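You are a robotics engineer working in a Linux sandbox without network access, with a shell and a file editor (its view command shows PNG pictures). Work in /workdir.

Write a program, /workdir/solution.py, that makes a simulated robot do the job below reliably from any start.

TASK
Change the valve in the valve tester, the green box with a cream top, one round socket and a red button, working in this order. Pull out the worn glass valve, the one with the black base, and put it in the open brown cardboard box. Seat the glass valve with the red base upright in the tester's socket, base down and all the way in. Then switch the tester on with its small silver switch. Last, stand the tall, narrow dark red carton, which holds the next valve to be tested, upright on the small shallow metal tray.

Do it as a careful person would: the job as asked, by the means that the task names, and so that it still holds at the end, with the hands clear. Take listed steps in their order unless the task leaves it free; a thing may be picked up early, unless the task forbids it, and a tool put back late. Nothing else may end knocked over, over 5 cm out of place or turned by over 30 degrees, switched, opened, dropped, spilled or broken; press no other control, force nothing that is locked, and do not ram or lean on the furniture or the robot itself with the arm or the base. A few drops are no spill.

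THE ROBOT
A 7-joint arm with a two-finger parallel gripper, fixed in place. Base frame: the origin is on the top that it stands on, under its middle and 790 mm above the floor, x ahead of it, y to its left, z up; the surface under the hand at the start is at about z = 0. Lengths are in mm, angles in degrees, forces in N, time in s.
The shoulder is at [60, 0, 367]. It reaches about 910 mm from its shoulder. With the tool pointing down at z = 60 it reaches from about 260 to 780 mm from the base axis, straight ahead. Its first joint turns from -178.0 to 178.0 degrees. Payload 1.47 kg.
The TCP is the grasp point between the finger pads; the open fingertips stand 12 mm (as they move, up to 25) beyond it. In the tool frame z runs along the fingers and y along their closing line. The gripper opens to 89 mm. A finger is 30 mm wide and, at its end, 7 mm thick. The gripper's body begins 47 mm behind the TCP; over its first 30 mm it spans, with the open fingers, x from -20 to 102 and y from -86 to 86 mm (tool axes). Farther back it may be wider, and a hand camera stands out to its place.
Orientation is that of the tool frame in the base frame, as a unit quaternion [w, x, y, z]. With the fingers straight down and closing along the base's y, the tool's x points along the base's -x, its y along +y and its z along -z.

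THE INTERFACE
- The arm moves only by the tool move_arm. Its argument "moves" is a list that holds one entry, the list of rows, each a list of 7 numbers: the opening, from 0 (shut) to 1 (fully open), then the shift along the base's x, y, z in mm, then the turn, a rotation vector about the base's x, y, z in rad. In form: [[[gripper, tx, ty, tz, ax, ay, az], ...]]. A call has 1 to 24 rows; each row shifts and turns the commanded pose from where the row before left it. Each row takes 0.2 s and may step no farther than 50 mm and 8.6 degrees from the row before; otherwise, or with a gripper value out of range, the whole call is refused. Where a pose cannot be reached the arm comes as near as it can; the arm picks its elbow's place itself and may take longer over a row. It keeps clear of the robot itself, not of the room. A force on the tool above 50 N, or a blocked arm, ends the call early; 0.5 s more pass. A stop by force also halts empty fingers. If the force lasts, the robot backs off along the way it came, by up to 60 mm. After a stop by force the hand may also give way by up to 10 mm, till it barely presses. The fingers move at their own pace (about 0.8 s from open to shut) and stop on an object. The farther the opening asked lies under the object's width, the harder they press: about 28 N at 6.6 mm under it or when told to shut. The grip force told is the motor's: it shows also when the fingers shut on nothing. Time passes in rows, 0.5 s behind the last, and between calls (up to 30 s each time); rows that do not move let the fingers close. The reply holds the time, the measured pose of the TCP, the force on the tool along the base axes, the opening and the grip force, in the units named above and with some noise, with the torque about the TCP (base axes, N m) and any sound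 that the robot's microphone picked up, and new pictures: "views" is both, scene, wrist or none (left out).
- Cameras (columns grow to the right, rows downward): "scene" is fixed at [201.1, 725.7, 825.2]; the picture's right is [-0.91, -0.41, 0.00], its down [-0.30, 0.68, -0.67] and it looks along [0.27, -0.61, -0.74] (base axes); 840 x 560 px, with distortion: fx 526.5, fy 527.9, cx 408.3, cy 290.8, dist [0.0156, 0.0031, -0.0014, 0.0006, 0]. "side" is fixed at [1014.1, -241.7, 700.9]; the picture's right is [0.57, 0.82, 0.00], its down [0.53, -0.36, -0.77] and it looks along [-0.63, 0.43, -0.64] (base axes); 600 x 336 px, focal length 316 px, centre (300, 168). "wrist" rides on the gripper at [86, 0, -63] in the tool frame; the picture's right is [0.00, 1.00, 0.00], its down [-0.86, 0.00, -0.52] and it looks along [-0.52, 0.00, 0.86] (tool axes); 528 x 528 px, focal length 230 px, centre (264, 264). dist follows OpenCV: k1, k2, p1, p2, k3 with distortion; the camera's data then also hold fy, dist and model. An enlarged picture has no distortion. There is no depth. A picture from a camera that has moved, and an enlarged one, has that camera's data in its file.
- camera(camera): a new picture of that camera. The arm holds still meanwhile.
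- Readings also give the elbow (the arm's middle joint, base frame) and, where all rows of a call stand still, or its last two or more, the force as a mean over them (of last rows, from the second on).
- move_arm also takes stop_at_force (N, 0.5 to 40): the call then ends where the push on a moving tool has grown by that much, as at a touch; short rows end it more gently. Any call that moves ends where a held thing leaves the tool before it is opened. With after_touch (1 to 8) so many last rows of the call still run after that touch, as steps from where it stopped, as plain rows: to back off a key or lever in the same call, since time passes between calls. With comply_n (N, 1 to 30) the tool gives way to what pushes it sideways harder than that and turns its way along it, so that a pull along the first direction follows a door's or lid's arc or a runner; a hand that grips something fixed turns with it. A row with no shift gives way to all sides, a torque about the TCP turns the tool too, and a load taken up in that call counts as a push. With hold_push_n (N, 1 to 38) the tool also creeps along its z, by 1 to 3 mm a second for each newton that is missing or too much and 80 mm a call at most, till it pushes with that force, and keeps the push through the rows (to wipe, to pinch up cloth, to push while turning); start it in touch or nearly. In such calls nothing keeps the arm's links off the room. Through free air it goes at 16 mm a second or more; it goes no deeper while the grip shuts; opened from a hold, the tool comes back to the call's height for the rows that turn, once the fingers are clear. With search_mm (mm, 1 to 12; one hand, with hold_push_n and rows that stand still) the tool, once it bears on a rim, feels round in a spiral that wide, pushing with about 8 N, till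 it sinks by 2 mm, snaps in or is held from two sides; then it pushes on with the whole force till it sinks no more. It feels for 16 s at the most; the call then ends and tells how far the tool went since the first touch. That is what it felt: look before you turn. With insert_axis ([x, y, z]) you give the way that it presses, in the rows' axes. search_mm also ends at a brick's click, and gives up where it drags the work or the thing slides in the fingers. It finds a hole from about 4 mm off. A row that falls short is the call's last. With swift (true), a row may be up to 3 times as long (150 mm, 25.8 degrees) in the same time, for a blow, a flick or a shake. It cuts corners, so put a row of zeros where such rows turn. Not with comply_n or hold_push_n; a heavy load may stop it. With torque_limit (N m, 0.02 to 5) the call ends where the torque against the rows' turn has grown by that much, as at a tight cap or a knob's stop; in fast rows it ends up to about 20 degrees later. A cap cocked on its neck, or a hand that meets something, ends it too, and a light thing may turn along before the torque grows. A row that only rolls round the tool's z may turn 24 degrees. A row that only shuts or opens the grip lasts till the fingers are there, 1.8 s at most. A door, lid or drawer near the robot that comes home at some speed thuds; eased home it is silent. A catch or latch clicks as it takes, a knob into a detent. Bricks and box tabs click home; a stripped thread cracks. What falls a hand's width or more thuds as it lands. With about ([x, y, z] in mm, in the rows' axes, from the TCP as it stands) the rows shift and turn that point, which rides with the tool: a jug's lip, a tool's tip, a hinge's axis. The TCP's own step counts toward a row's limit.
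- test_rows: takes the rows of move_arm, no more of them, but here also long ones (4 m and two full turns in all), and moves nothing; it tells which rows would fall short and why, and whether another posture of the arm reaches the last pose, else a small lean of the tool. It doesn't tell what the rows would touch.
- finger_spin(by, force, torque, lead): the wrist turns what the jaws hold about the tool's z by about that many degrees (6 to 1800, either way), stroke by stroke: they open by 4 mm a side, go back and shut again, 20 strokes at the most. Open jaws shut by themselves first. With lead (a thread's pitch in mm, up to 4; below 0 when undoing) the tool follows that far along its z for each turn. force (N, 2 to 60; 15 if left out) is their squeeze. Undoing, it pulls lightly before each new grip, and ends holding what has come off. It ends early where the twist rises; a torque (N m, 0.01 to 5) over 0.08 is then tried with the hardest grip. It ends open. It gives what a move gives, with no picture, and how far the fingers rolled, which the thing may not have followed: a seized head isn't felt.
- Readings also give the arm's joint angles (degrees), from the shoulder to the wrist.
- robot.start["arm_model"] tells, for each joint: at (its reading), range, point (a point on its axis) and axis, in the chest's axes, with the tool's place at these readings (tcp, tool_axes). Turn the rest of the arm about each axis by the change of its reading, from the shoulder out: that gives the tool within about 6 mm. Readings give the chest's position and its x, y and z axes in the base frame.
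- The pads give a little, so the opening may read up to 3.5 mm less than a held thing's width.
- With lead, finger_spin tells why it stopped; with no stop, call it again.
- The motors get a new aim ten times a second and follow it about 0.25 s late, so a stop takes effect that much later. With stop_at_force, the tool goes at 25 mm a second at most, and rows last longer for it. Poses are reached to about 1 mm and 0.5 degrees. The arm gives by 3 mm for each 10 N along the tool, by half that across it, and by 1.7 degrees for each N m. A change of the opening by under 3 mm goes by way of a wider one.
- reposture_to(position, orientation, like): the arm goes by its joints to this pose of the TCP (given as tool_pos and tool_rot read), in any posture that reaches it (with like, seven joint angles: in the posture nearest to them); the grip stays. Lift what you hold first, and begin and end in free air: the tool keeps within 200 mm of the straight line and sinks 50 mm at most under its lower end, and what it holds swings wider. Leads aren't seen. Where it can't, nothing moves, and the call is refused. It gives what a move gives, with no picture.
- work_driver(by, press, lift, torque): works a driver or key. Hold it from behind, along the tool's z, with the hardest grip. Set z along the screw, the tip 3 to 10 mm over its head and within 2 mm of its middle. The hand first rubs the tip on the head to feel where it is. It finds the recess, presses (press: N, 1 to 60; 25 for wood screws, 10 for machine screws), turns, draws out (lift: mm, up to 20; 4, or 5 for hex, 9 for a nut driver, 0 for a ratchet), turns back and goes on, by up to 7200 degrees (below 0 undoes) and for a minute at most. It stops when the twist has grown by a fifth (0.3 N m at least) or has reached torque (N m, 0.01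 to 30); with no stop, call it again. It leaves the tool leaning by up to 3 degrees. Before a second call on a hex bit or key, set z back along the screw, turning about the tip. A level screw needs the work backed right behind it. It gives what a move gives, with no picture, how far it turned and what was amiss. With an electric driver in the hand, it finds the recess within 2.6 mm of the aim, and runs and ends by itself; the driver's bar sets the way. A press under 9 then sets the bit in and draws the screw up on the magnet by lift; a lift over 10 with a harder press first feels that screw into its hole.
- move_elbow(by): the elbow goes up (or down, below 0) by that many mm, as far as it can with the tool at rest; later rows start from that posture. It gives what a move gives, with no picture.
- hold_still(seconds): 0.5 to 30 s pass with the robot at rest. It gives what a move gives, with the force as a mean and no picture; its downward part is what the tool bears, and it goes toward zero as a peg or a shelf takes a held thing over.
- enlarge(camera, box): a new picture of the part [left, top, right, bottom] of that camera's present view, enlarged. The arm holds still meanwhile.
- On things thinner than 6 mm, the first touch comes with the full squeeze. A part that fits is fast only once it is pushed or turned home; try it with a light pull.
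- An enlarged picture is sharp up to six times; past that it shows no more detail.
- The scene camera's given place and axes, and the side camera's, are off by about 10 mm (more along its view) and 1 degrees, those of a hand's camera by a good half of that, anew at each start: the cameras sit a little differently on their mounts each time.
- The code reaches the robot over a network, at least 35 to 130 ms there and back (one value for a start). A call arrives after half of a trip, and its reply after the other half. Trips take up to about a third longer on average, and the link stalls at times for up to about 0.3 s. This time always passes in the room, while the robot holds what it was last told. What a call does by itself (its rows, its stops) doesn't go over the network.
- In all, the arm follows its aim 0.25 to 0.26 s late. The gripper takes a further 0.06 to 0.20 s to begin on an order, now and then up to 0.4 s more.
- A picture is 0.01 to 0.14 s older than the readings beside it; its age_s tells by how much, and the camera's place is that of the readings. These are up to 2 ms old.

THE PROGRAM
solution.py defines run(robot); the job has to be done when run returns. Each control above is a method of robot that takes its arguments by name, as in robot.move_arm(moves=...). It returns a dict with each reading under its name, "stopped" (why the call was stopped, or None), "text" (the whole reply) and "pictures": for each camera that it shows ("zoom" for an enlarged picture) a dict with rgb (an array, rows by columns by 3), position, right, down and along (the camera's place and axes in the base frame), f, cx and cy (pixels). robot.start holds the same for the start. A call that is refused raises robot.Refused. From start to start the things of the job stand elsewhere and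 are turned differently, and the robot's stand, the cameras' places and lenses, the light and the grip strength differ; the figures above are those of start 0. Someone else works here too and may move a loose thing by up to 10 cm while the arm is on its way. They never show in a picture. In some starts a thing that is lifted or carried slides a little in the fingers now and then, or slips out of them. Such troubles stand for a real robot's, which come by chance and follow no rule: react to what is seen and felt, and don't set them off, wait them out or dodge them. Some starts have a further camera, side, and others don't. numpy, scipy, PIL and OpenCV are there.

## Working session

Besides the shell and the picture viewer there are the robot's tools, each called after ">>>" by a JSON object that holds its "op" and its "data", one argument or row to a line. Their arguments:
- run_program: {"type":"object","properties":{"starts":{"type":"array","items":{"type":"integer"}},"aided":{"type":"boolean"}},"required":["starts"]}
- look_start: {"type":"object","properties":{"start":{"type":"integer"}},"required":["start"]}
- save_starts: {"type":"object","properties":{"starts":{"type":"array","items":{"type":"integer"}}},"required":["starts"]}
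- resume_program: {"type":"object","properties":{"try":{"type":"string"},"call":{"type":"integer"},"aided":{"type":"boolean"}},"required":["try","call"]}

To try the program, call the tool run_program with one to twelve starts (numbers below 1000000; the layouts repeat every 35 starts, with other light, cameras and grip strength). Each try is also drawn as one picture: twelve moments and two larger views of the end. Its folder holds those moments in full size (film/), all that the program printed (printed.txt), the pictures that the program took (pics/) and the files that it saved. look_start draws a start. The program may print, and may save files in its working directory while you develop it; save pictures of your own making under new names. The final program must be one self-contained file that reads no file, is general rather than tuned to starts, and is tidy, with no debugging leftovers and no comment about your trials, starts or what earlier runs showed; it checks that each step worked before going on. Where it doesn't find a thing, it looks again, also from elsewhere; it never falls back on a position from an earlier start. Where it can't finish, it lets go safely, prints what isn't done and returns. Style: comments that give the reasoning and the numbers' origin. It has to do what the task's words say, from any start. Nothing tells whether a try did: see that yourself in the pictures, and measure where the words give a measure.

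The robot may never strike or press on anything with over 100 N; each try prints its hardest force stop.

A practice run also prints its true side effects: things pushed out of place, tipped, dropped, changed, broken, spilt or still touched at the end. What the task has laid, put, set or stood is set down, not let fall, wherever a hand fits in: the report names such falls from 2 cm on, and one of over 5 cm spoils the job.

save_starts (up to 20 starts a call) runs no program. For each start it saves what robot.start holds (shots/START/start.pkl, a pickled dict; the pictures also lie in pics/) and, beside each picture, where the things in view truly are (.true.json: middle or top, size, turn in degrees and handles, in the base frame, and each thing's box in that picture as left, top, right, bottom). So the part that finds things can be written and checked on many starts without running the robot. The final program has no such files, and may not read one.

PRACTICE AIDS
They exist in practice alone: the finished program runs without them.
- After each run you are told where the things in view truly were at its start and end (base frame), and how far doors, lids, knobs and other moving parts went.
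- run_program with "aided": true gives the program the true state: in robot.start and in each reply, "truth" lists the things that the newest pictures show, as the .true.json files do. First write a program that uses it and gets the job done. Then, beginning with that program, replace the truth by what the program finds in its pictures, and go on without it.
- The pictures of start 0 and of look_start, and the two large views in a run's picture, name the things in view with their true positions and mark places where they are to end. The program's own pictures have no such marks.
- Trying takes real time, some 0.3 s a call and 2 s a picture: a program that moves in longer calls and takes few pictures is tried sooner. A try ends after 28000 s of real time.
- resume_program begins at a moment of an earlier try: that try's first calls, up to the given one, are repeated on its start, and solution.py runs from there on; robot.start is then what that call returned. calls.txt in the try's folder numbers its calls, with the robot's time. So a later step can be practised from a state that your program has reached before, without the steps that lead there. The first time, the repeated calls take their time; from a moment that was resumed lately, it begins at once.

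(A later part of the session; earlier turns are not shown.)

```bash
cd /workdir && cat src/e_job.py
```

```text
# ---------------------------------------------------------------- the job

class Job:
    """The steps of the job. Touches are felt at 4 N: well over the force's noise of 1 N, and harmless to glass."""

    HOVER = 70.0  # mm above a grip: the fingertips are then 20 mm over the thing's top
    OVERHEAD = 185.0  # at this height a held thing, up to 77 mm under the TCP, clears the box and the carton
    # The sweep over the bench, as (radius, heading, height) about the arm's first axis. Its poses lie 100 mm over
    # the tallest things of a workbench and short of the lamp, and some 80 mm apart, which suits stereo.
    SWEEP = [(380, -6, 350), (380, 6, 350), (380, 18, 350), (380, 30, 350), (380, 42, 350), (380, 54, 350),
             (490, 56, 340), (610, 52, 320), (600, 40, 320), (490, 42, 340), (490, 29, 340), (490, 16, 340)]
    # Places (radius, heading) whose surroundings, 200 mm each way, together cover the bench within reach.
    SEARCH = [(620, 5), (430, 15), (620, 25), (430, 45), (740, 47)]

    def __init__(self, robot):
        self.robot = robot
        self.arm = Arm(robot)
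        self.mount = Mount(self.arm)
        self.linkage = Linkage(robot.start)
        self.room = Room(self.linkage)
        self.things = self.room.things
        self.last_known = {}

    # ---- moving

    def spheres(self):
        hand = hand_spheres(self.arm.width)
        return np.concatenate([hand, self.arm.held.spheres()]) if self.arm.held else hand

    def station(self, number, spin=0.0):
        """A pose of the sweep. At a pitch of 25 the camera looks about straight down."""
        return np.append(self.linkage.around(*self.SWEEP[number]), [self.SWEEP[number][1] + spin, 25])

    def travel(self, pose):
        """Goes there by a roomy way, at 225 mm a second or, with a load, at 175."""
        arm = self.arm
        if arm.flipped and not arm.held:
            arm.move(*self.room.route(arm.pose, self.station(0), self.spheres()))
            arm.unwind(self.station(0))
        arm.move(*self.room.route(arm.pose, pose, self.spheres()), step=35 if arm.held else 45)

    def back_off(self):
        """Straight up, over the things of the job, and takes stock of what the fingers hold."""
        arm = self.arm
        if arm.held and arm.width < arm.held.width / 2:
            self.last_known[type(arm.held)] = arm.held.out_of(arm.place, arm.axes)
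            arm.held = None
            self.robot.hold_still(seconds=2)  # for it to come to rest
        if arm.pose[2] < self.OVERHEAD:
            arm.follow([raised(arm.pose, self.OVERHEAD - arm.pose[2])], step=20)
        if not arm.held and arm.opening < FULL_OPENING:
            arm.grip(FULL_OPENING)

    def vantage(self, target, offset, spin):
        """A roomy pose from which the camera, standing at this offset from over the target, has it in view; or None."""
        over = target + offset
        heading = self.linkage.heading(over) + spin
        # At a pitch of 20, what is straight under the camera shows just clear of the fingers; it is some 280 mm up.
        aimed = min(55, 20 + np.degrees(np.arctan2(-offset @ compass(heading), 280)))
        poses, costs = [], []
        for z in (175, 200, 240, 290):
            for lean in (-15, 0, 15):
                for more in (0, -20, 20):
                    pose = np.array([0, 0, z, heading + more, aimed + lean])
                    poses.append(shifted(pose, (over - tool_axes(pose) @ self.mount.place) * [1, 1, 0]))
                    costs.append(abs(z - 200) / 25 + abs(lean) / 8 + abs(more) / 10)
        return self.room.choose(np.array(poses), np.array(costs), self.spheres())[1]

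    # ---- looking

    def look(self, thing=None):
        """A picture from where the hand is, enlarged round the thing if that is small."""
        arm = self.arm
        if thing and thing.small:
            arm.rest()
            whole = View(self.mount.first_picture, arm, self.mount)
            pixels, side = whole.project(thing.at(thing.edges(whole)[0])), len(whole.rgb)
            margin = 20 * whole.focal / np.linalg.norm(thing.foot - whole.place)
            size = int(np.clip(np.ptp(pixels, axis=0).max() + 2 * margin, side / 6, side))
            left, top = np.clip((pixels.min(0) + pixels.max(0) - size) / 2, 0, side - size).astype(int).tolist()
            picture = self.robot.enlarge(camera="wrist", box=[left, top, left + size, top + size])["pictures"]["zoom"]
        else:
            picture = arm.rest(views="wrist")["pictures"]["wrist"]
        view = View(picture, arm, self.mount)
        if arm.held and type(thing) is not type(arm.held):
            view.hidden.append(arm.held.at(arm.held.corners(5)))
        return view

    def look_at(self, target, offsets=(0 * UP,), spins=(0,)):
        """Pictures of the target from these offsets and with these turns of the hand, as far as the arm gets there."""
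        views = []
        for offset in offsets:
            for spin in spins:
                pose = self.vantage(target, offset, spin)
                if pose is not None:
                    self.travel(pose)
                    views.append(self.look())
        return views

    def survey(self, attempt):
        """Maps the bench, calibrates the camera on the tester's panel and finds the things of the job."""
        poses = [self.station(number, 15 * attempt) for number in range(len(self.SWEEP))]
        if attempt == 0:
            self.arm.unwind(poses[0])
        elif Lamp in self.things:
            self.travel(poses[0])
        views = []
        for pose in poses:
            self.arm.move(pose, step=45)
            views.append(self.look())
        # Most of the ground in view is bare bench, which is grey: its tint is the camera's colour cast.
        swept = GROUND[40:130:2, 80:190:2]
        self.mount.bench_tint += np.nanmedian([sample(tint(view), view.project(swept)) for view in views], (0, 1, 2))
        area = GROUND[0, 0, :2], GROUND[-1, -1, :2]
        spot, _ = next(Plan(views, None, *area).best(Tester.score, Tester.yaws))
        tester = Tester([*spot[:2], 0], turn_z(spot[2])).calibrated(views)
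        self.things[Lamp] = Lamp(tester.foot, tester.axes)
        self.room.set_fixtures(relief(views))
        # Only pictures with the hand turned tell a sideways error of the camera's seat from one of the panel's place.
        tester = tester.calibrated(views + self.look_at(tester.foot, spins=(70, 0, -70)))
        plan = Plan(views, relief(views), *area)
        self.room.set_fixtures(plan.heights)
        self.room.note(tester)
        for kind in (Box, Tray, Carton, RedValve, WornValve):
            self.recognise(kind, plan)
        return True

    def recognise(self, kind, plan):
        """Finds a thing in these pictures and takes it into the room. Only one that was lost can have fallen."""
        thing, last = kind.find(plan), self.last_known.get(kind)
        if not thing and Tester in self.things and (kind is WornValve or (kind is RedValve and last)):
            thing = kind.find_on(self.things[Tester], plan.heights)
            # At a new place, that may be a stray peak of the relief unless the valve's outline shows there too.
            if thing and last and np.linalg.norm(thing.middle - last.middle) > 10:
                thing = thing if thing.fitted(plan.views)[1] > 0.4 else None
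        if not thing and last and issubclass(kind, Item):
            thing = kind.find_fallen(plan, self.room)
        if thing and thing.upright:
            self.room.note(thing)
        elif thing:
            self.things[kind] = thing
        return thing

    def need(self, kind):
        """The thing; if it is lost, it is looked for where it was last and then all over the bench, twice over."""
        if kind in self.things:
            return self.things[kind]
        last = self.last_known.get(kind)
        places = [self.linkage.around(*place) for place in self.SEARCH]
        if last:
            places = [last.middle] + sorted(places, key=lambda place: np.linalg.norm(place - last.middle))
        for spin in (0, 25):
            for place in places:
                # Five pictures some 80 mm apart, from the nearest stretch that the camera can stand over.
                radius, frame = np.linalg.norm((place - self.linkage.shoulder)[:2]), turn_z(self.linkage.heading(place))
                offsets = np.array([(-30, 0, 0), (-30, 80, 0), (-100, 45, 0), (-100, -45, 0), (-30, -80, 0)], float)
                offsets[:, 0] += np.clip(radius, 420, 800) - radius + spin
                views = self.look_at(place, offsets @ frame.T, [spin])
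                if len(views) < 3:
                    continue
                thing = self.recognise(kind, Plan(views, relief(views), place[:2] - 200, place[:2] + 200))
                if kind is Carton and thing and not thing.upright:
                    # Its flanks show how it is rolled and which end is its top.
                    aside = 130 * compass(bearing(thing.axes[:, 2]) + 90)
                    views += self.look_at(thing.middle, (-aside, aside))
                    thing = self.things[kind] = thing.fitted(views, kind.fallen_play)[0].righted(views)
                if thing:
                    # Dark clutter can pass for the worn valve, so off the tester that needs a close look as well.
                    distinct = kind is not WornValve or thing.foot[2] >= Tester.floor
                    thing.vouched = distinct and bool(last) and np.linalg.norm(thing.middle - last.middle) < 6
                    return thing
        raise Missing(f"the {kind.name} isn't found")

    def forget(self, kind):
        """Takes a thing out of the room, keeping only where to look for it first."""
        self.last_known[kind] = self.things.pop(kind)
        return self.last_known[kind]

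    def confirm(self, kind):
        """Looks whether a thing is still where it was seen; gives the small shift by which its place was off."""
        believed = self.things[kind]
        seen, share = believed.fitted([self.look(believed)])
        if share < kind.sure:
            if believed.vouched:
                return np.zeros(3)
            self.forget(kind)
            raise Trouble(f"the {kind.name} is no longer where it was")
        self.things[kind], seen.vouched = seen, believed.vouched
        if seen.apart(believed) > 7:  # more than a plan has room for
            raise Trouble(f"the {kind.name} has shifted")
        return seen.foot - believed.foot

    def check_grip(self):
        """Looks at the held thing, which may have slid down in the fingers or swung about the line they close on."""
        arm = self.arm
        believed = arm.held.out_of(arm.place, arm.axes)
        view = self.look(believed)
        fits = []
        for slide in (0, 8, -8, 16, -16, 24):
            for swing in (0, -10, 10):
                guess = arm.held.out_of(arm.place - slide * UP, arm.axes @ turn([0, swing, 0]))
                fits.append(guess.fitted([view], (10, 2, 10, 0, 10, 0), arm.axes))
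        seen, share = max(fits, key=lambda fit: fit[1])
        # One picture tells the distance to about 2 mm, so within twice that the place known from the grip is kept.
        if share > seen.sure and seen.apart(believed) > 4.5:
            arm.held = seen.into(arm.place, arm.axes)

    # ---- taking and putting

    def plan_put(self, held, place):
        """(cost, pose) of the best pose that stands a thing, held in this way, on the place."""
        up = held.axes[:, 2]
        spots = np.repeat(place.spots(), len(SPINS), 0)
        spins = np.resize(SPINS, len(spots))
        poses = np.column_stack([spots[:, :3], self.linkage.heading(spots[:, :3]) + spins,
                                 np.degrees(np.arctan2(up[0], -up[2])) + spots[:, 3]])
        axes = tool_axes(poses)
        poses[:, :2] -= axes[:, :2] @ held.middle
        poses[:, 2] -= (axes[:, 2] @ held.at(held.corners()).T).min(1)
        costs = spots[:, 4] + np.abs(spins) / 40 + place.askew(axes @ held.axes)
        return self.room.choose(poses, costs, hand_spheres(held.width + 20), place.hover, type(held))

    def plan_take(self, thing, place):
        """(cost, pose) of the grip that is best for taking the thing and for setting it down together."""
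        best = (np.inf, None)
        for poses, costs in thing.grips(self.linkage.heading(thing.foot)):
            if costs.min() < best[0]:
                cost, pose = self.room.choose(poses, costs, hand_spheres(thing.opening), self.HOVER, type(thing))
                if cost < best[0]:
                    cost += self.plan_put(thing.gripped(pose[:3], tool_axes(pose)), place)[0]
                if cost < best[0]:
                    best = cost, pose
        return best

    def take(self, kind, pose):
        """Grips the thing and lifts it, after a look from above and, if it stands free, one between the fingers."""
        arm = self.arm
        # A valve in the socket is where the socket is, and the panel is much the plainer to see.
        seated, opening = self.things[Tester].holds(self.things[kind]), self.things[kind].opening
        self.travel(raised(pose, self.HOVER))
        pose = shifted(pose, self.confirm(Tester if seated else kind))
        arm.grip(opening)
        arm.move(raised(pose, self.HOVER))
        arm.trim()
        arm.move(pose, step=10, stop_at_force=4)
        if kind is not WornValve and not seated and self.things[kind].upright:
            arm.move(shifted(pose, self.confirm(kind)), step=10)
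        arm.trim()
        arm.grip(0)
        arm.rest()
        thing = self.forget(kind)
        if abs(arm.width - kind.width) > 5:  # the pads give by up to 3.5
            arm.grip(opening)
            raise Trouble(f"the fingers didn't get the {kind.name}")
        arm.held = thing.gripped(arm.place, arm.axes)
        arm.move(raised(arm.pose, self.HOVER), step=12)

    def lower(self, pose, place):
        """Lowers the held thing till it touches; tells whether that was on the place's floor."""
        arm = self.arm
        touched = arm.follow([raised(pose, place.rim + 8)], step=10, stop_at_force=4)
        if not touched:
            arm.trim()
            touched = arm.follow([raised(pose, -20)], step=10, stop_at_force=4)
        arm.rest()
        return touched and arm.place[2] - pose[2] < place.leeway

    def put(self, place):
        """Sets the held thing down and checks on it; tells whether it went down there."""
        arm, kind = self.arm, type(self.arm.held)

        def hover(nudge):
            pose = self.plan_put(arm.held, place)[1]
            if pose is None:
                raise Trouble(f"the hand has no room at the {place.name}")
            pose = shifted(pose, turn_z(pose[3]) @ [*nudge, 0])
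            self.travel(raised(pose, place.hover))
            return pose

        pose = hover((0, 0))
        # With the hand leaning far, the camera sees the held thing end on, and the small tray is hidden behind it.
        leaning = abs(pose[4]) > 47
        if type(place) in ((Box, Tester) if leaning else (Box, Tester, Tray)):
            self.confirm(type(place))
            place = self.things[type(place)]
        # If it meets a rim, it has either just slid or the aim is off by more than the socket's play of 2.5 mm.
        for nudge in ((0, 0), (0, 0), (3, 0), (-3, 0), (0, 3), (0, -3), (6, 0), (-6, 0)):
            if kind is not WornValve and not leaning and arm.held.out_of(arm.place, arm.axes).axes[2, 2] > 0.8:
                self.check_grip()
            pose = hover(nudge)
            if self.lower(pose, place):
                break
            arm.move(raised(pose, place.hover), step=20)
        else:
            return False
        self.things[kind] = arm.held.out_of(pose[:3], tool_axes(pose))
        arm.held = None
        arm.grip(kind.width + 20)
        arm.move(raised(pose, place.hover), step=20)
        if type(place) is Bench:
            self.forget(kind)
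        elif type(place) is not Box:
            self.confirm(kind)
        elif not (place.is_filled(self.look()) or any(map(place.is_filled, self.look_at(place.foot)))):
            self.forget(kind)
            raise Trouble(f"the {kind.name} doesn't show in the box")
        return True

    def bring(self, kind, goal):
        """One try at getting a thing to its place; tells whether it is there.

        A thing that no one grip can both take and put, as is likely if it lies, first goes to a free spot of the bench.
        """
        self.need(Tester)  # every way has to keep clear of it
        arm, place = self.arm, self.need(goal)
        if not arm.held:
            thing = self.need(kind)
            if place.holds(thing):
                return True
            pose = self.plan_take(thing, place)[1]
            if pose is None:
                place = Bench(self.room, thing)
                pose = self.plan_take(thing, place)[1]
            if pose is None:
                self.forget(kind)
                raise Trouble(f"the hand has no room to take the {kind.name}")
            self.take(kind, pose)
        elif self.plan_put(arm.held, place)[1] is None:
            place = Bench(self.room, self.last_known[kind])
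        if not self.put(place):
            # It can't be sitting in the fingers as it seems to, so it is set aside and taken anew.
            self.put(Bench(self.room, self.last_known[kind]))
        return kind in self.things and self.things[goal].holds(self.things[kind])

    # ---- the switch

    def switch_on(self, attempt):
        """Tips the lever toward the back with the flat of the shut fingers; tells whether the display is lit."""
        arm, tester = self.arm, self.need(Tester)
        back, heading = tester.axes[:, 1], self.linkage.heading(tester.foot)
        # The fingertips start 32 mm in front of the pivot and half way up the lever, which is about 20 mm long:
        # lower they would meet its collar, and higher they would ride up onto its end.
        tips = tester.at(Tester.SWITCH + [0, -32, 10.5])
        poses = np.array([[*tips, heading + wrap(tester.yaw + side - heading), pitch]
                          for side in (180, 0) for pitch in (15, 5, 20)])
        poses[:, :3] -= fingertip(0) * tool_axes(poses)[..., 2]
        costs = np.abs(poses[:, 3] - heading) / 40 + np.abs(poses[:, 4] - 15) / 5
        pose = self.room.choose(poses, costs, hand_spheres(0), self.HOVER, Tester)[1]
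        if pose is None:
            raise Trouble("the hand has no room at the switch")
        self.travel(raised(pose, self.HOVER))
        pose = shifted(pose, self.confirm(Tester))
        arm.grip(0)
        arm.move(pose, step=10, stop_at_force=4)
        arm.trim()
        # The lever takes a few newtons and snaps over with a click. The push ends there and eases off slowly,
        # since a lever that is pressed into its stop and let go at once can spring back.
        for reach in range(14, 29 + 2 * attempt, 2):
            stopped = arm.follow([shifted(pose, reach * back)], step=3, stop_at_force=10)
            if stopped or "click" in str(arm.reply.get("heard")):
                break
        arm.move(shifted(arm.pose, -6 * back), step=1)
        arm.move(raised(pose, self.HOVER), step=15)
        arm.grip(FULL_OPENING)
        return any(tester.is_on(view) for view in self.look_at(tester.at(Tester.DISPLAY.mean(0))))

    # ---- the whole

    def finish(self, attempt):
        """Parks the hand, empty and high. What it still holds is set on a free spot, or failing that where it is."""
        arm = self.arm
        if arm.held and attempt < 2:
            self.put(Bench(self.room, self.last_known[type(arm.held)]))
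        elif arm.held:
            arm.follow([raised(arm.pose, 20 - arm.pose[2])], step=10, stop_at_force=4)
            width, arm.held = arm.held.width, None
            arm.grip(width + 20)
        self.back_off()
        if Tester in self.things and not arm.held:
            self.travel(min(map(self.station, range(len(self.SWEEP))), key=lambda pose: distance(pose, arm.pose)))
        return not arm.held

    def persist(self, step, attempts):
        """Tries a step till it tells that it has worked."""
        for attempt in range(attempts):
            try:
                if attempt:
                    self.back_off()
                if step(attempt):
                    return True
            except Missing as missing:
                print("Giving up:", missing)
                break
            except Exception as trouble:  # a refused call or a fit that breaks down is met like any other trouble
                print("Trying again:", trouble)
                self.room.mishaps.append(self.arm.pose)
        return False


def run(robot):
    job = Job(robot)
    steps = [("finding the valve tester", job.survey, 3),
             ("putting the worn valve in the box", lambda attempt: job.bring(WornValve, Box), 14),
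             ("seating the new valve", lambda attempt: job.bring(RedValve, Tester), 14),
             ("switching the tester on", job.switch_on, 5),
             ("standing the carton on the tray", lambda attempt: job.bring(Carton, Tray), 14)]
    while steps and job.persist(*steps[0][1:]):
        steps.pop(0)
    job.persist(job.finish, 4)
    print("Not done: " + "; ".join(step[0] for step in steps) if steps else "All steps are done.")
```

```bash
cd /workdir && cat src/b_vision.py src/c_looks.py
```

```text
# ---------------------------------------------------------------- pictures

class Mount:
    """Where the hand camera sits on the tool. The given place is off by a centimetre or so; `fix` corrects it."""

    def __init__(self, arm):
        given = self.first_picture = arm.reply["pictures"]["wrist"]
        self.given_place = arm.axes.T @ (np.array(given["position"]) - arm.place)
        self.given_axes = arm.axes.T @ np.column_stack([given[name] for name in ("right", "down", "along")])
        self.correct(np.zeros(6))
        self.bench_tint = np.zeros(2)

    def correct(self, fix):
        """fix: a shift in mm and a turn in degrees, both in the camera's own axes."""
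        self.fix = np.array(fix)
        self.place = self.given_place + self.given_axes @ self.fix[:3]
        self.axes = self.given_axes @ turn(self.fix[3:])


class View:
    """One picture of the hand camera, tied to the tool's pose as it was read."""

    def __init__(self, picture, arm, mount):
        self.rgb, self.focal = np.asarray(picture["rgb"]), picture["f"]
        self.centre = np.array([picture["cx"], picture["cy"]]) - 0.5
        self.tool_place, self.tool_axes, self.mount = arm.place, arm.axes, mount
        self.hidden = hand_outline(arm.width)
        self.maps = {}

    @property
    def place(self):
        return self.tool_place + self.tool_axes @ self.mount.place

    @property
    def axes(self):
        return self.tool_axes @ self.mount.axes

    def project(self, points):
        local = (points - self.place) @ self.axes
        return self.centre + self.focal * local[..., :2] / np.maximum(local[..., 2:], 1.0)

    def rays(self, pixels):
        local = (pixels - self.centre) / self.focal
        return local @ self.axes[:, :2].T + self.axes[:, 2]

    def map(self, feature):
        """A per-pixel feature of the picture, NaN where the robot's own hand hides the scene. The last is kept."""
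        if feature not in self.maps:
            values = feature(self).astype(np.float32)
            values[self.hand_mask()] = np.nan
            self.maps = {feature: values}
        return self.maps[feature]

    def hand_mask(self):
        mask = np.zeros(self.rgb.shape[:2], np.uint8)
        for corners in self.hidden:
            pixels = self.project(self.tool_place + corners @ self.tool_axes.T)
            cv2.fillConvexPoly(mask, cv2.convexHull(np.clip(pixels, -9999, 9999).astype(np.int32)), 1)
        return mask > 0

    def sample(self, feature, points):
        return sample(self.map(feature), self.project(points))


def sample(image, pixels):
    flat = pixels.reshape(-1, 2).astype(np.float32)
    padded = np.concatenate([flat, np.zeros((-len(flat) % 1024 or 1024, 2), np.float32)]).reshape(-1, 1024, 2)
    values = cv2.remap(image, padded, None, cv2.INTER_LINEAR, borderValue=(np.nan,) * 4)
    return values.reshape((-1,) + image.shape[2:])[:len(flat)].reshape(pixels.shape[:-1] + image.shape[2:])


def cuboid(low, high):
    return np.array([(x, y, z) for x in (low[0], high[0]) for y in (low[1], high[1]) for z in (low[2], high[2])], float)


def hand_outline(opening):
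    """Convex solids (tool axes) that cover the parts of the hand which its own camera sees."""
    half, tip = opening / 2, fingertip(opening)
    solids = [cuboid((-24, -70, -75), (26, 70, -43))]
    for side in (-1, 1):
        pad = cuboid((-17, side * (half + 1.5), tip + 2), (17, side * (half + 10), tip - 42))
        link = np.concatenate([cuboid((-19, side * (half + 2), tip - 24), (19, side * (half + 22), tip - 45)),
                               cuboid((-19, side * 12, -45), (19, side * (0.75 * half + 56), -50))])
        solids += [pad, link]
    return solids


def ramp(values, low, high):
    return np.clip((values - low) / (high - low), 0, 1)


def brightness(view):
    """Logarithmic, so that an edge is as strong in the arm's shadow as in the light."""
    return np.log(view.rgb.mean(2) + 8.0)


def rectangle(centre, size, z, spacing=6.0, trim=3.0):
    """Points round a level rectangle, anticlockwise from above, with the direction of the edge at each."""
    points, along = [], []
    for quarter in range(4):
        ahead, length, reach = compass(90 * quarter + 90), size[1 - quarter % 2], size[quarter % 2] / 2
        for s in np.linspace(trim - length / 2, length / 2 - trim, max(2, int(length / spacing))):
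            points.append(np.array([*centre, z]) + reach * compass(90 * quarter) + s * ahead)
            along.append(ahead)
    return np.array(points), np.array(along)


def placed(points, spot):
    """Points of a thing's own frame, for the thing standing at spot = (x, y, yaw)."""
    return points @ turn_z(spot[2]).T + [spot[0], spot[1], 0.0]


def edge_pixels(view, points, along):
    """Pixels of edge points and the picture's normals there, which point to the right of `along` (outward)."""
    pixels = view.project(points)
    ahead = unit(view.project(points + along) - pixels)
    return pixels, np.column_stack([-ahead[:, 1], ahead[:, 0]])


def find_edges(image, pixels, normals, reach, least, grain):
    """Along each normal, the nearby place where the image falls most steeply: (offset in pixels, found)."""
    count = int(2 * reach / grain) + 3
    steps = np.arange(-count, count + 1) * grain / 2
    tangents = normals[:, None, ::-1] * [1, -1]
    line = pixels[:, None] + normals[:, None] * steps[:, None]
    profile = sum(sample(image, line + aside * grain * tangents) for aside in (-1, 0, 1)) / 3
    fall = np.nan_to_num(profile[:, :-4] - profile[:, 4:], nan=-1.0)
    steps = steps[2:-2]
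    peak = np.argmax((fall * (1 - 0.3 * (steps / (reach + 1)) ** 2))[:, 1:-1], 1) + 1
    before, at, after = (fall[np.arange(len(fall)), peak + k] for k in (-1, 0, 1))
    fine = np.clip((after - before) / np.maximum(4 * at - 2 * before - 2 * after, 1e-6), -1, 1)
    return steps[peak] + fine * (steps[1] - steps[0]), (at > least) & (before > 0) & (after > 0)


def fit_edges(views, feature, outline, start, spread, reaches, least, slack):
    """Adjusts parameters till the edges that `outline(parameters, view)` draws lie on edges in the pictures.

    `spread` says how far each parameter may plausibly be from `start`; the search narrows through `reaches`
    (pixels). Returns the parameters and the share of the visible outline that lies within `slack` pixels of an
    edge. That share is taken for the worst direction, since a straight edge says nothing about a shift along it.
    """
    start, spread, steps = np.array(start, float), np.array(spread, float), np.zeros(len(start))
    for reach in reaches:
        targets, visible = [], []
        for view in views:
            pixels, normals = outline(start + steps * spread, view)
            offset, found = find_edges(view.map(feature), pixels, normals, reach, least, max(1.0, slack / 2))
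            targets.append((found, normals[found], (pixels + normals * offset[:, None])[found]))
            visible.append(normals[np.isfinite(sample(view.map(feature), pixels))])

        def misfit(trial):
            gaps = [np.sum((outline(start + trial * spread, view)[0][found] - goal) * normals, 1)
                    for view, (found, normals, goal) in zip(views, targets)]
            return np.concatenate(gaps + [trial])

        result = least_squares(misfit, steps, loss="cauchy", f_scale=max(slack, reach / 2) / 2, max_nfev=12)
        steps = result.x
    borne_out = np.concatenate([normals for _, normals, _ in targets])[np.abs(result.fun[:-len(start)]) < slack]
    ways = np.array([compass(angle)[:2] for angle in range(0, 180, 15)]).T
    share = np.sum((borne_out @ ways) ** 2, 0) / (np.sum((np.concatenate(visible) @ ways) ** 2, 0) + 1)
    return start + steps * spread, share.min()


# ---------------------------------------------------------------- the lie of the bench

def tint(view):
    """Red and blue against green, as logarithms and with the bench as zero: the same in light and shadow."""
    logs = np.log(cv2.GaussianBlur(view.rgb.astype(np.float32), (0, 0), 0.6) + 6.0)
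    return logs[..., ::2] - logs[..., 1:2] - view.mount.bench_tint


def texture(view):
    """What two pictures of the same spot share: colour, and brightness less the slow change that shadows bring."""
    light = cv2.GaussianBlur(brightness(view), (0, 0), 0.6)
    return np.dstack([light - cv2.GaussianBlur(light, (0, 0), 5), view.map(tint)])


def level_points(view, pixels, z):
    rays = view.rays(pixels)
    return view.place + rays * ((z - view.place[2]) / np.minimum(rays[..., 2], -1e-3))[..., None]


def stereo_points(view, others):
    """Plane-sweep stereo at half size: the edge points for which one height clearly matches the others best."""
    eye = view.place[2]
    heights = eye - 1 / np.linspace(1 / (eye + 20), 1 / max(eye - 250, 0.42 * eye), 64)
    corners = np.float32([[100, 100], [400, 100], [400, 400], [100, 400]])
    own = view.map(texture)[:440:2, ::2]
    change = sum(np.abs(cv2.Sobel(own, -1, dx, 1 - dx)).sum(2) for dx in (0, 1))
    rows, columns = np.nonzero(np.nan_to_num(change) > 0.8)
    own = np.nan_to_num(own, nan=9.0)
    costs = np.zeros((len(others), len(heights), len(rows)), np.float32)
    for cost, other in zip(costs, others):
        image = np.nan_to_num(other.map(texture), nan=-9.0)
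        for level, z in enumerate(heights):
            warp = cv2.getPerspectiveTransform(corners / 2, np.float32(other.project(level_points(view, corners, z))))
            seen = cv2.warpPerspective(image, warp, own.shape[1::-1], flags=cv2.INTER_LINEAR | cv2.WARP_INVERSE_MAP,
                                       borderValue=(-9.0,) * 3)
            gap = np.minimum(cv2.transform(cv2.absdiff(own, seen), np.ones((1, 3))), 0.5)
            cost[level] = cv2.blur(gap, (3, 3))[rows, columns]
    costs = np.sort(costs, 0)[:2].mean(0)
    best = costs.argmin(0)
    rival = np.where(np.abs(np.arange(len(heights))[:, None] - best) > 4, costs, 9).min(0)
    sure = (costs.min(0) < 0.75 * rival) & (best < len(heights) - 1)
    return level_points(view, 2.0 * np.column_stack([columns, rows])[sure], heights[best[sure]])


def height_at(heights, points):
    return ndimage.map_coordinates(heights, np.moveaxis((points - GROUND[0, 0]) / CELL, -1, 0)[:2], order=0)


def relief(views):
    """The height of whatever stands on each cell of GROUND, from points that three pictures agree on."""
    shape = GROUND.shape[:2] + (54,)
    votes, hit = np.zeros(shape, np.uint8), np.zeros(shape, bool)
    for view in views:
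        others = sorted(views, key=lambda other: np.linalg.norm(other.place - view.place))[1:5]
        cells = np.rint((stereo_points(view, others) - GROUND[0, 0]) / CELL).astype(int)
        own = np.zeros(shape, bool)
        own[tuple(cells[((cells >= 0) & (cells < shape)).all(1)].T)] = True
        hit |= own
        votes += ndimage.maximum_filter(own, 3)
    heights = ((hit & (votes >= 3)) * np.arange(shape[2]) * CELL).max(2)
    # Plain faces give stereo nothing to match. Round tall things, where the hand could meet such a face, a place
    # counts as solid too if it looks unlike the bench from all sides.
    tall = ndimage.binary_opening(heights > 160, iterations=2)
    if tall.any():
        near = ndimage.distance_transform_edt(~tall) * CELL < 90
        levels = np.arange(CELL, heights[tall].max(), CELL)
        seen = np.array([view.sample(coloured, GROUND[near][:, None] + levels[:, None] * UP) for view in views])
        solid = (np.nansum(1 - seen, 0) < 1.0) & (np.isfinite(seen).sum(0) >= 4)
        heights[near] = np.maximum(heights[near], np.cumprod(solid, 1).sum(1) * CELL)
    return heights


# ---------------------------------------------------------------- how things look

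def redness(view):
    """1 on red paint. Wood, card and orange plastic lack blue against green and so drop out."""
    red, blue = view.map(tint).transpose(2, 0, 1)
    return ramp(red - 1.5 * np.abs(blue), 0.2, 0.45)


def balanced(view):
    """Red, green and blue, scaled so that the bench is grey, in units of 40 grey levels."""
    scale = 40 * np.exp([view.mount.bench_tint[0], 0, view.mount.bench_tint[1]])
    return (cv2.GaussianBlur(view.rgb.astype(np.float32), (0, 0), 0.7) / scale).transpose(2, 0, 1)


def blush(view):
    """Redness in plain grey levels, for edges: blur doesn't shift these, and dark parts bring in no noise."""
    red, green, blue = balanced(view)
    return red - green - 1.5 * np.maximum(green - blue, 0)


def ochre(view):
    """The same for brown card."""
    red, green, blue = balanced(view)
    return red - blue - np.abs(red + blue - 2 * green)


def cardboard(view):
    """1 on brown card, whose tint is about (0.25, -0.27), and up to (0.4, -0.45) deep inside the box."""
    red, blue = view.map(tint).transpose(2, 0, 1)
    return ramp(red, 0.05, 0.2) * ramp(-blue, 0.08, 0.22) * ramp(np.abs(red + blue + 0.03), 0.26, 0.14)


def light(view):
    """1 on the palest tenth of the picture, as the cream panel is, and 0 on the bench or anything darker."""
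    level = brightness(view)
    return ramp(level - np.median(level[:350]), 0.2, 0.7)


def coloured(view):
    return ramp(np.linalg.norm(view.map(tint), axis=2), 0.1, 0.2)


def darkness(view):
    return -brightness(view)


def patch(centre, size, z, spacing=4.0):
    xs, ys = (np.linspace(c - s / 2, c + s / 2, int(s / spacing) + 1) for c, s in zip(centre, size))
    return np.stack(np.meshgrid(xs, ys, [z]), -1).reshape(-1, 3)


def circle(radius, z, angles=range(0, 360, 15)):
    """Points of a level circle, with the anticlockwise direction at each."""
    return np.array([radius * compass(a) + z * UP for a in angles]), np.array([compass(a + 90) for a in angles])


class Plan:
    """The pictures laid onto level planes, to score a thing's look at every place of a stretch of bench at once."""

    CELL = 3.0

    def __init__(self, views, heights, low, high):
        self.views, self.heights, self.layers = views, heights, {}
        self.grid = np.stack(np.meshgrid(*(np.arange(a, b, self.CELL) for a, b in zip(low, high)), indexing="ij"), -1)
        self.yaw = 0.0

    def layer(self, feature, z):
        """A feature of the pictures at height z or, for a pair of numbers, whether the relief lies between them."""
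        if (feature, z) not in self.layers:
            points = np.dstack([self.grid, np.full(self.grid.shape[:2], z)])
            if isinstance(feature, tuple):
                values = np.abs(height_at(self.heights, points) - np.mean(feature))[None] <= np.ptp(feature) / 2
            else:
                values = np.array([view.sample(feature, points) for view in self.views])
            self.layers[feature, z] = np.float32(np.nansum(values, 0) / np.maximum(np.isfinite(values).sum(0), 1))
        return self.layers[feature, z]

    def at(self, feature, points):
        """The feature's mean over a few points of about one height."""
        cells = (points[:, :2] - self.grid[0, 0]) / self.CELL
        return ndimage.map_coordinates(self.layer(feature, 5 * round(points[:, 2].mean() / 5)), cells.T, order=1).mean()

    def mean(self, feature, points):
        """For a thing at each place and at self.yaw: the feature's mean over these points of its own frame."""
        cells = np.rint(placed(points, (0, 0, self.yaw))[:, :2] / self.CELL).astype(int)
        reach = np.abs(cells).max()
        kernel = np.zeros((2 * reach + 1,) * 2, np.float32)
        np.add.at(kernel, tuple((cells + reach).T), 1 / len(cells))
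        return cv2.filter2D(self.layer(feature, points[0, 2]), -1, kernel, borderType=cv2.BORDER_CONSTANT)

    def open_views(self, thing):
        """The pictures in which nothing stands in front of the thing's lower part."""
        views = []
        for view in self.views:
            sight = np.linspace(thing.foot + 10 * UP, view.place, 60)
            sight = sight[~thing.covers(sight, 15)]
            if (height_at(self.heights, sight) < sight[:, 2] + 15).all():
                views.append(view)
        return views

    def best(self, score, yaws, count=8):
        """The likeliest few spots (x, y, yaw), at least 30 mm apart, with their scores."""
        scores = []
        for self.yaw in yaws:
            scores.append(score(self.mean))
        turn, top = np.argmax(scores, 0), np.max(scores, 0)
        for _ in range(count):
            cell = np.unravel_index(top.argmax(), top.shape)
            yield np.array([*self.grid[cell], yaws[turn[cell]]]), top[cell]
            top[np.linalg.norm(self.grid - self.grid[cell], axis=2) < 30] = 0
```

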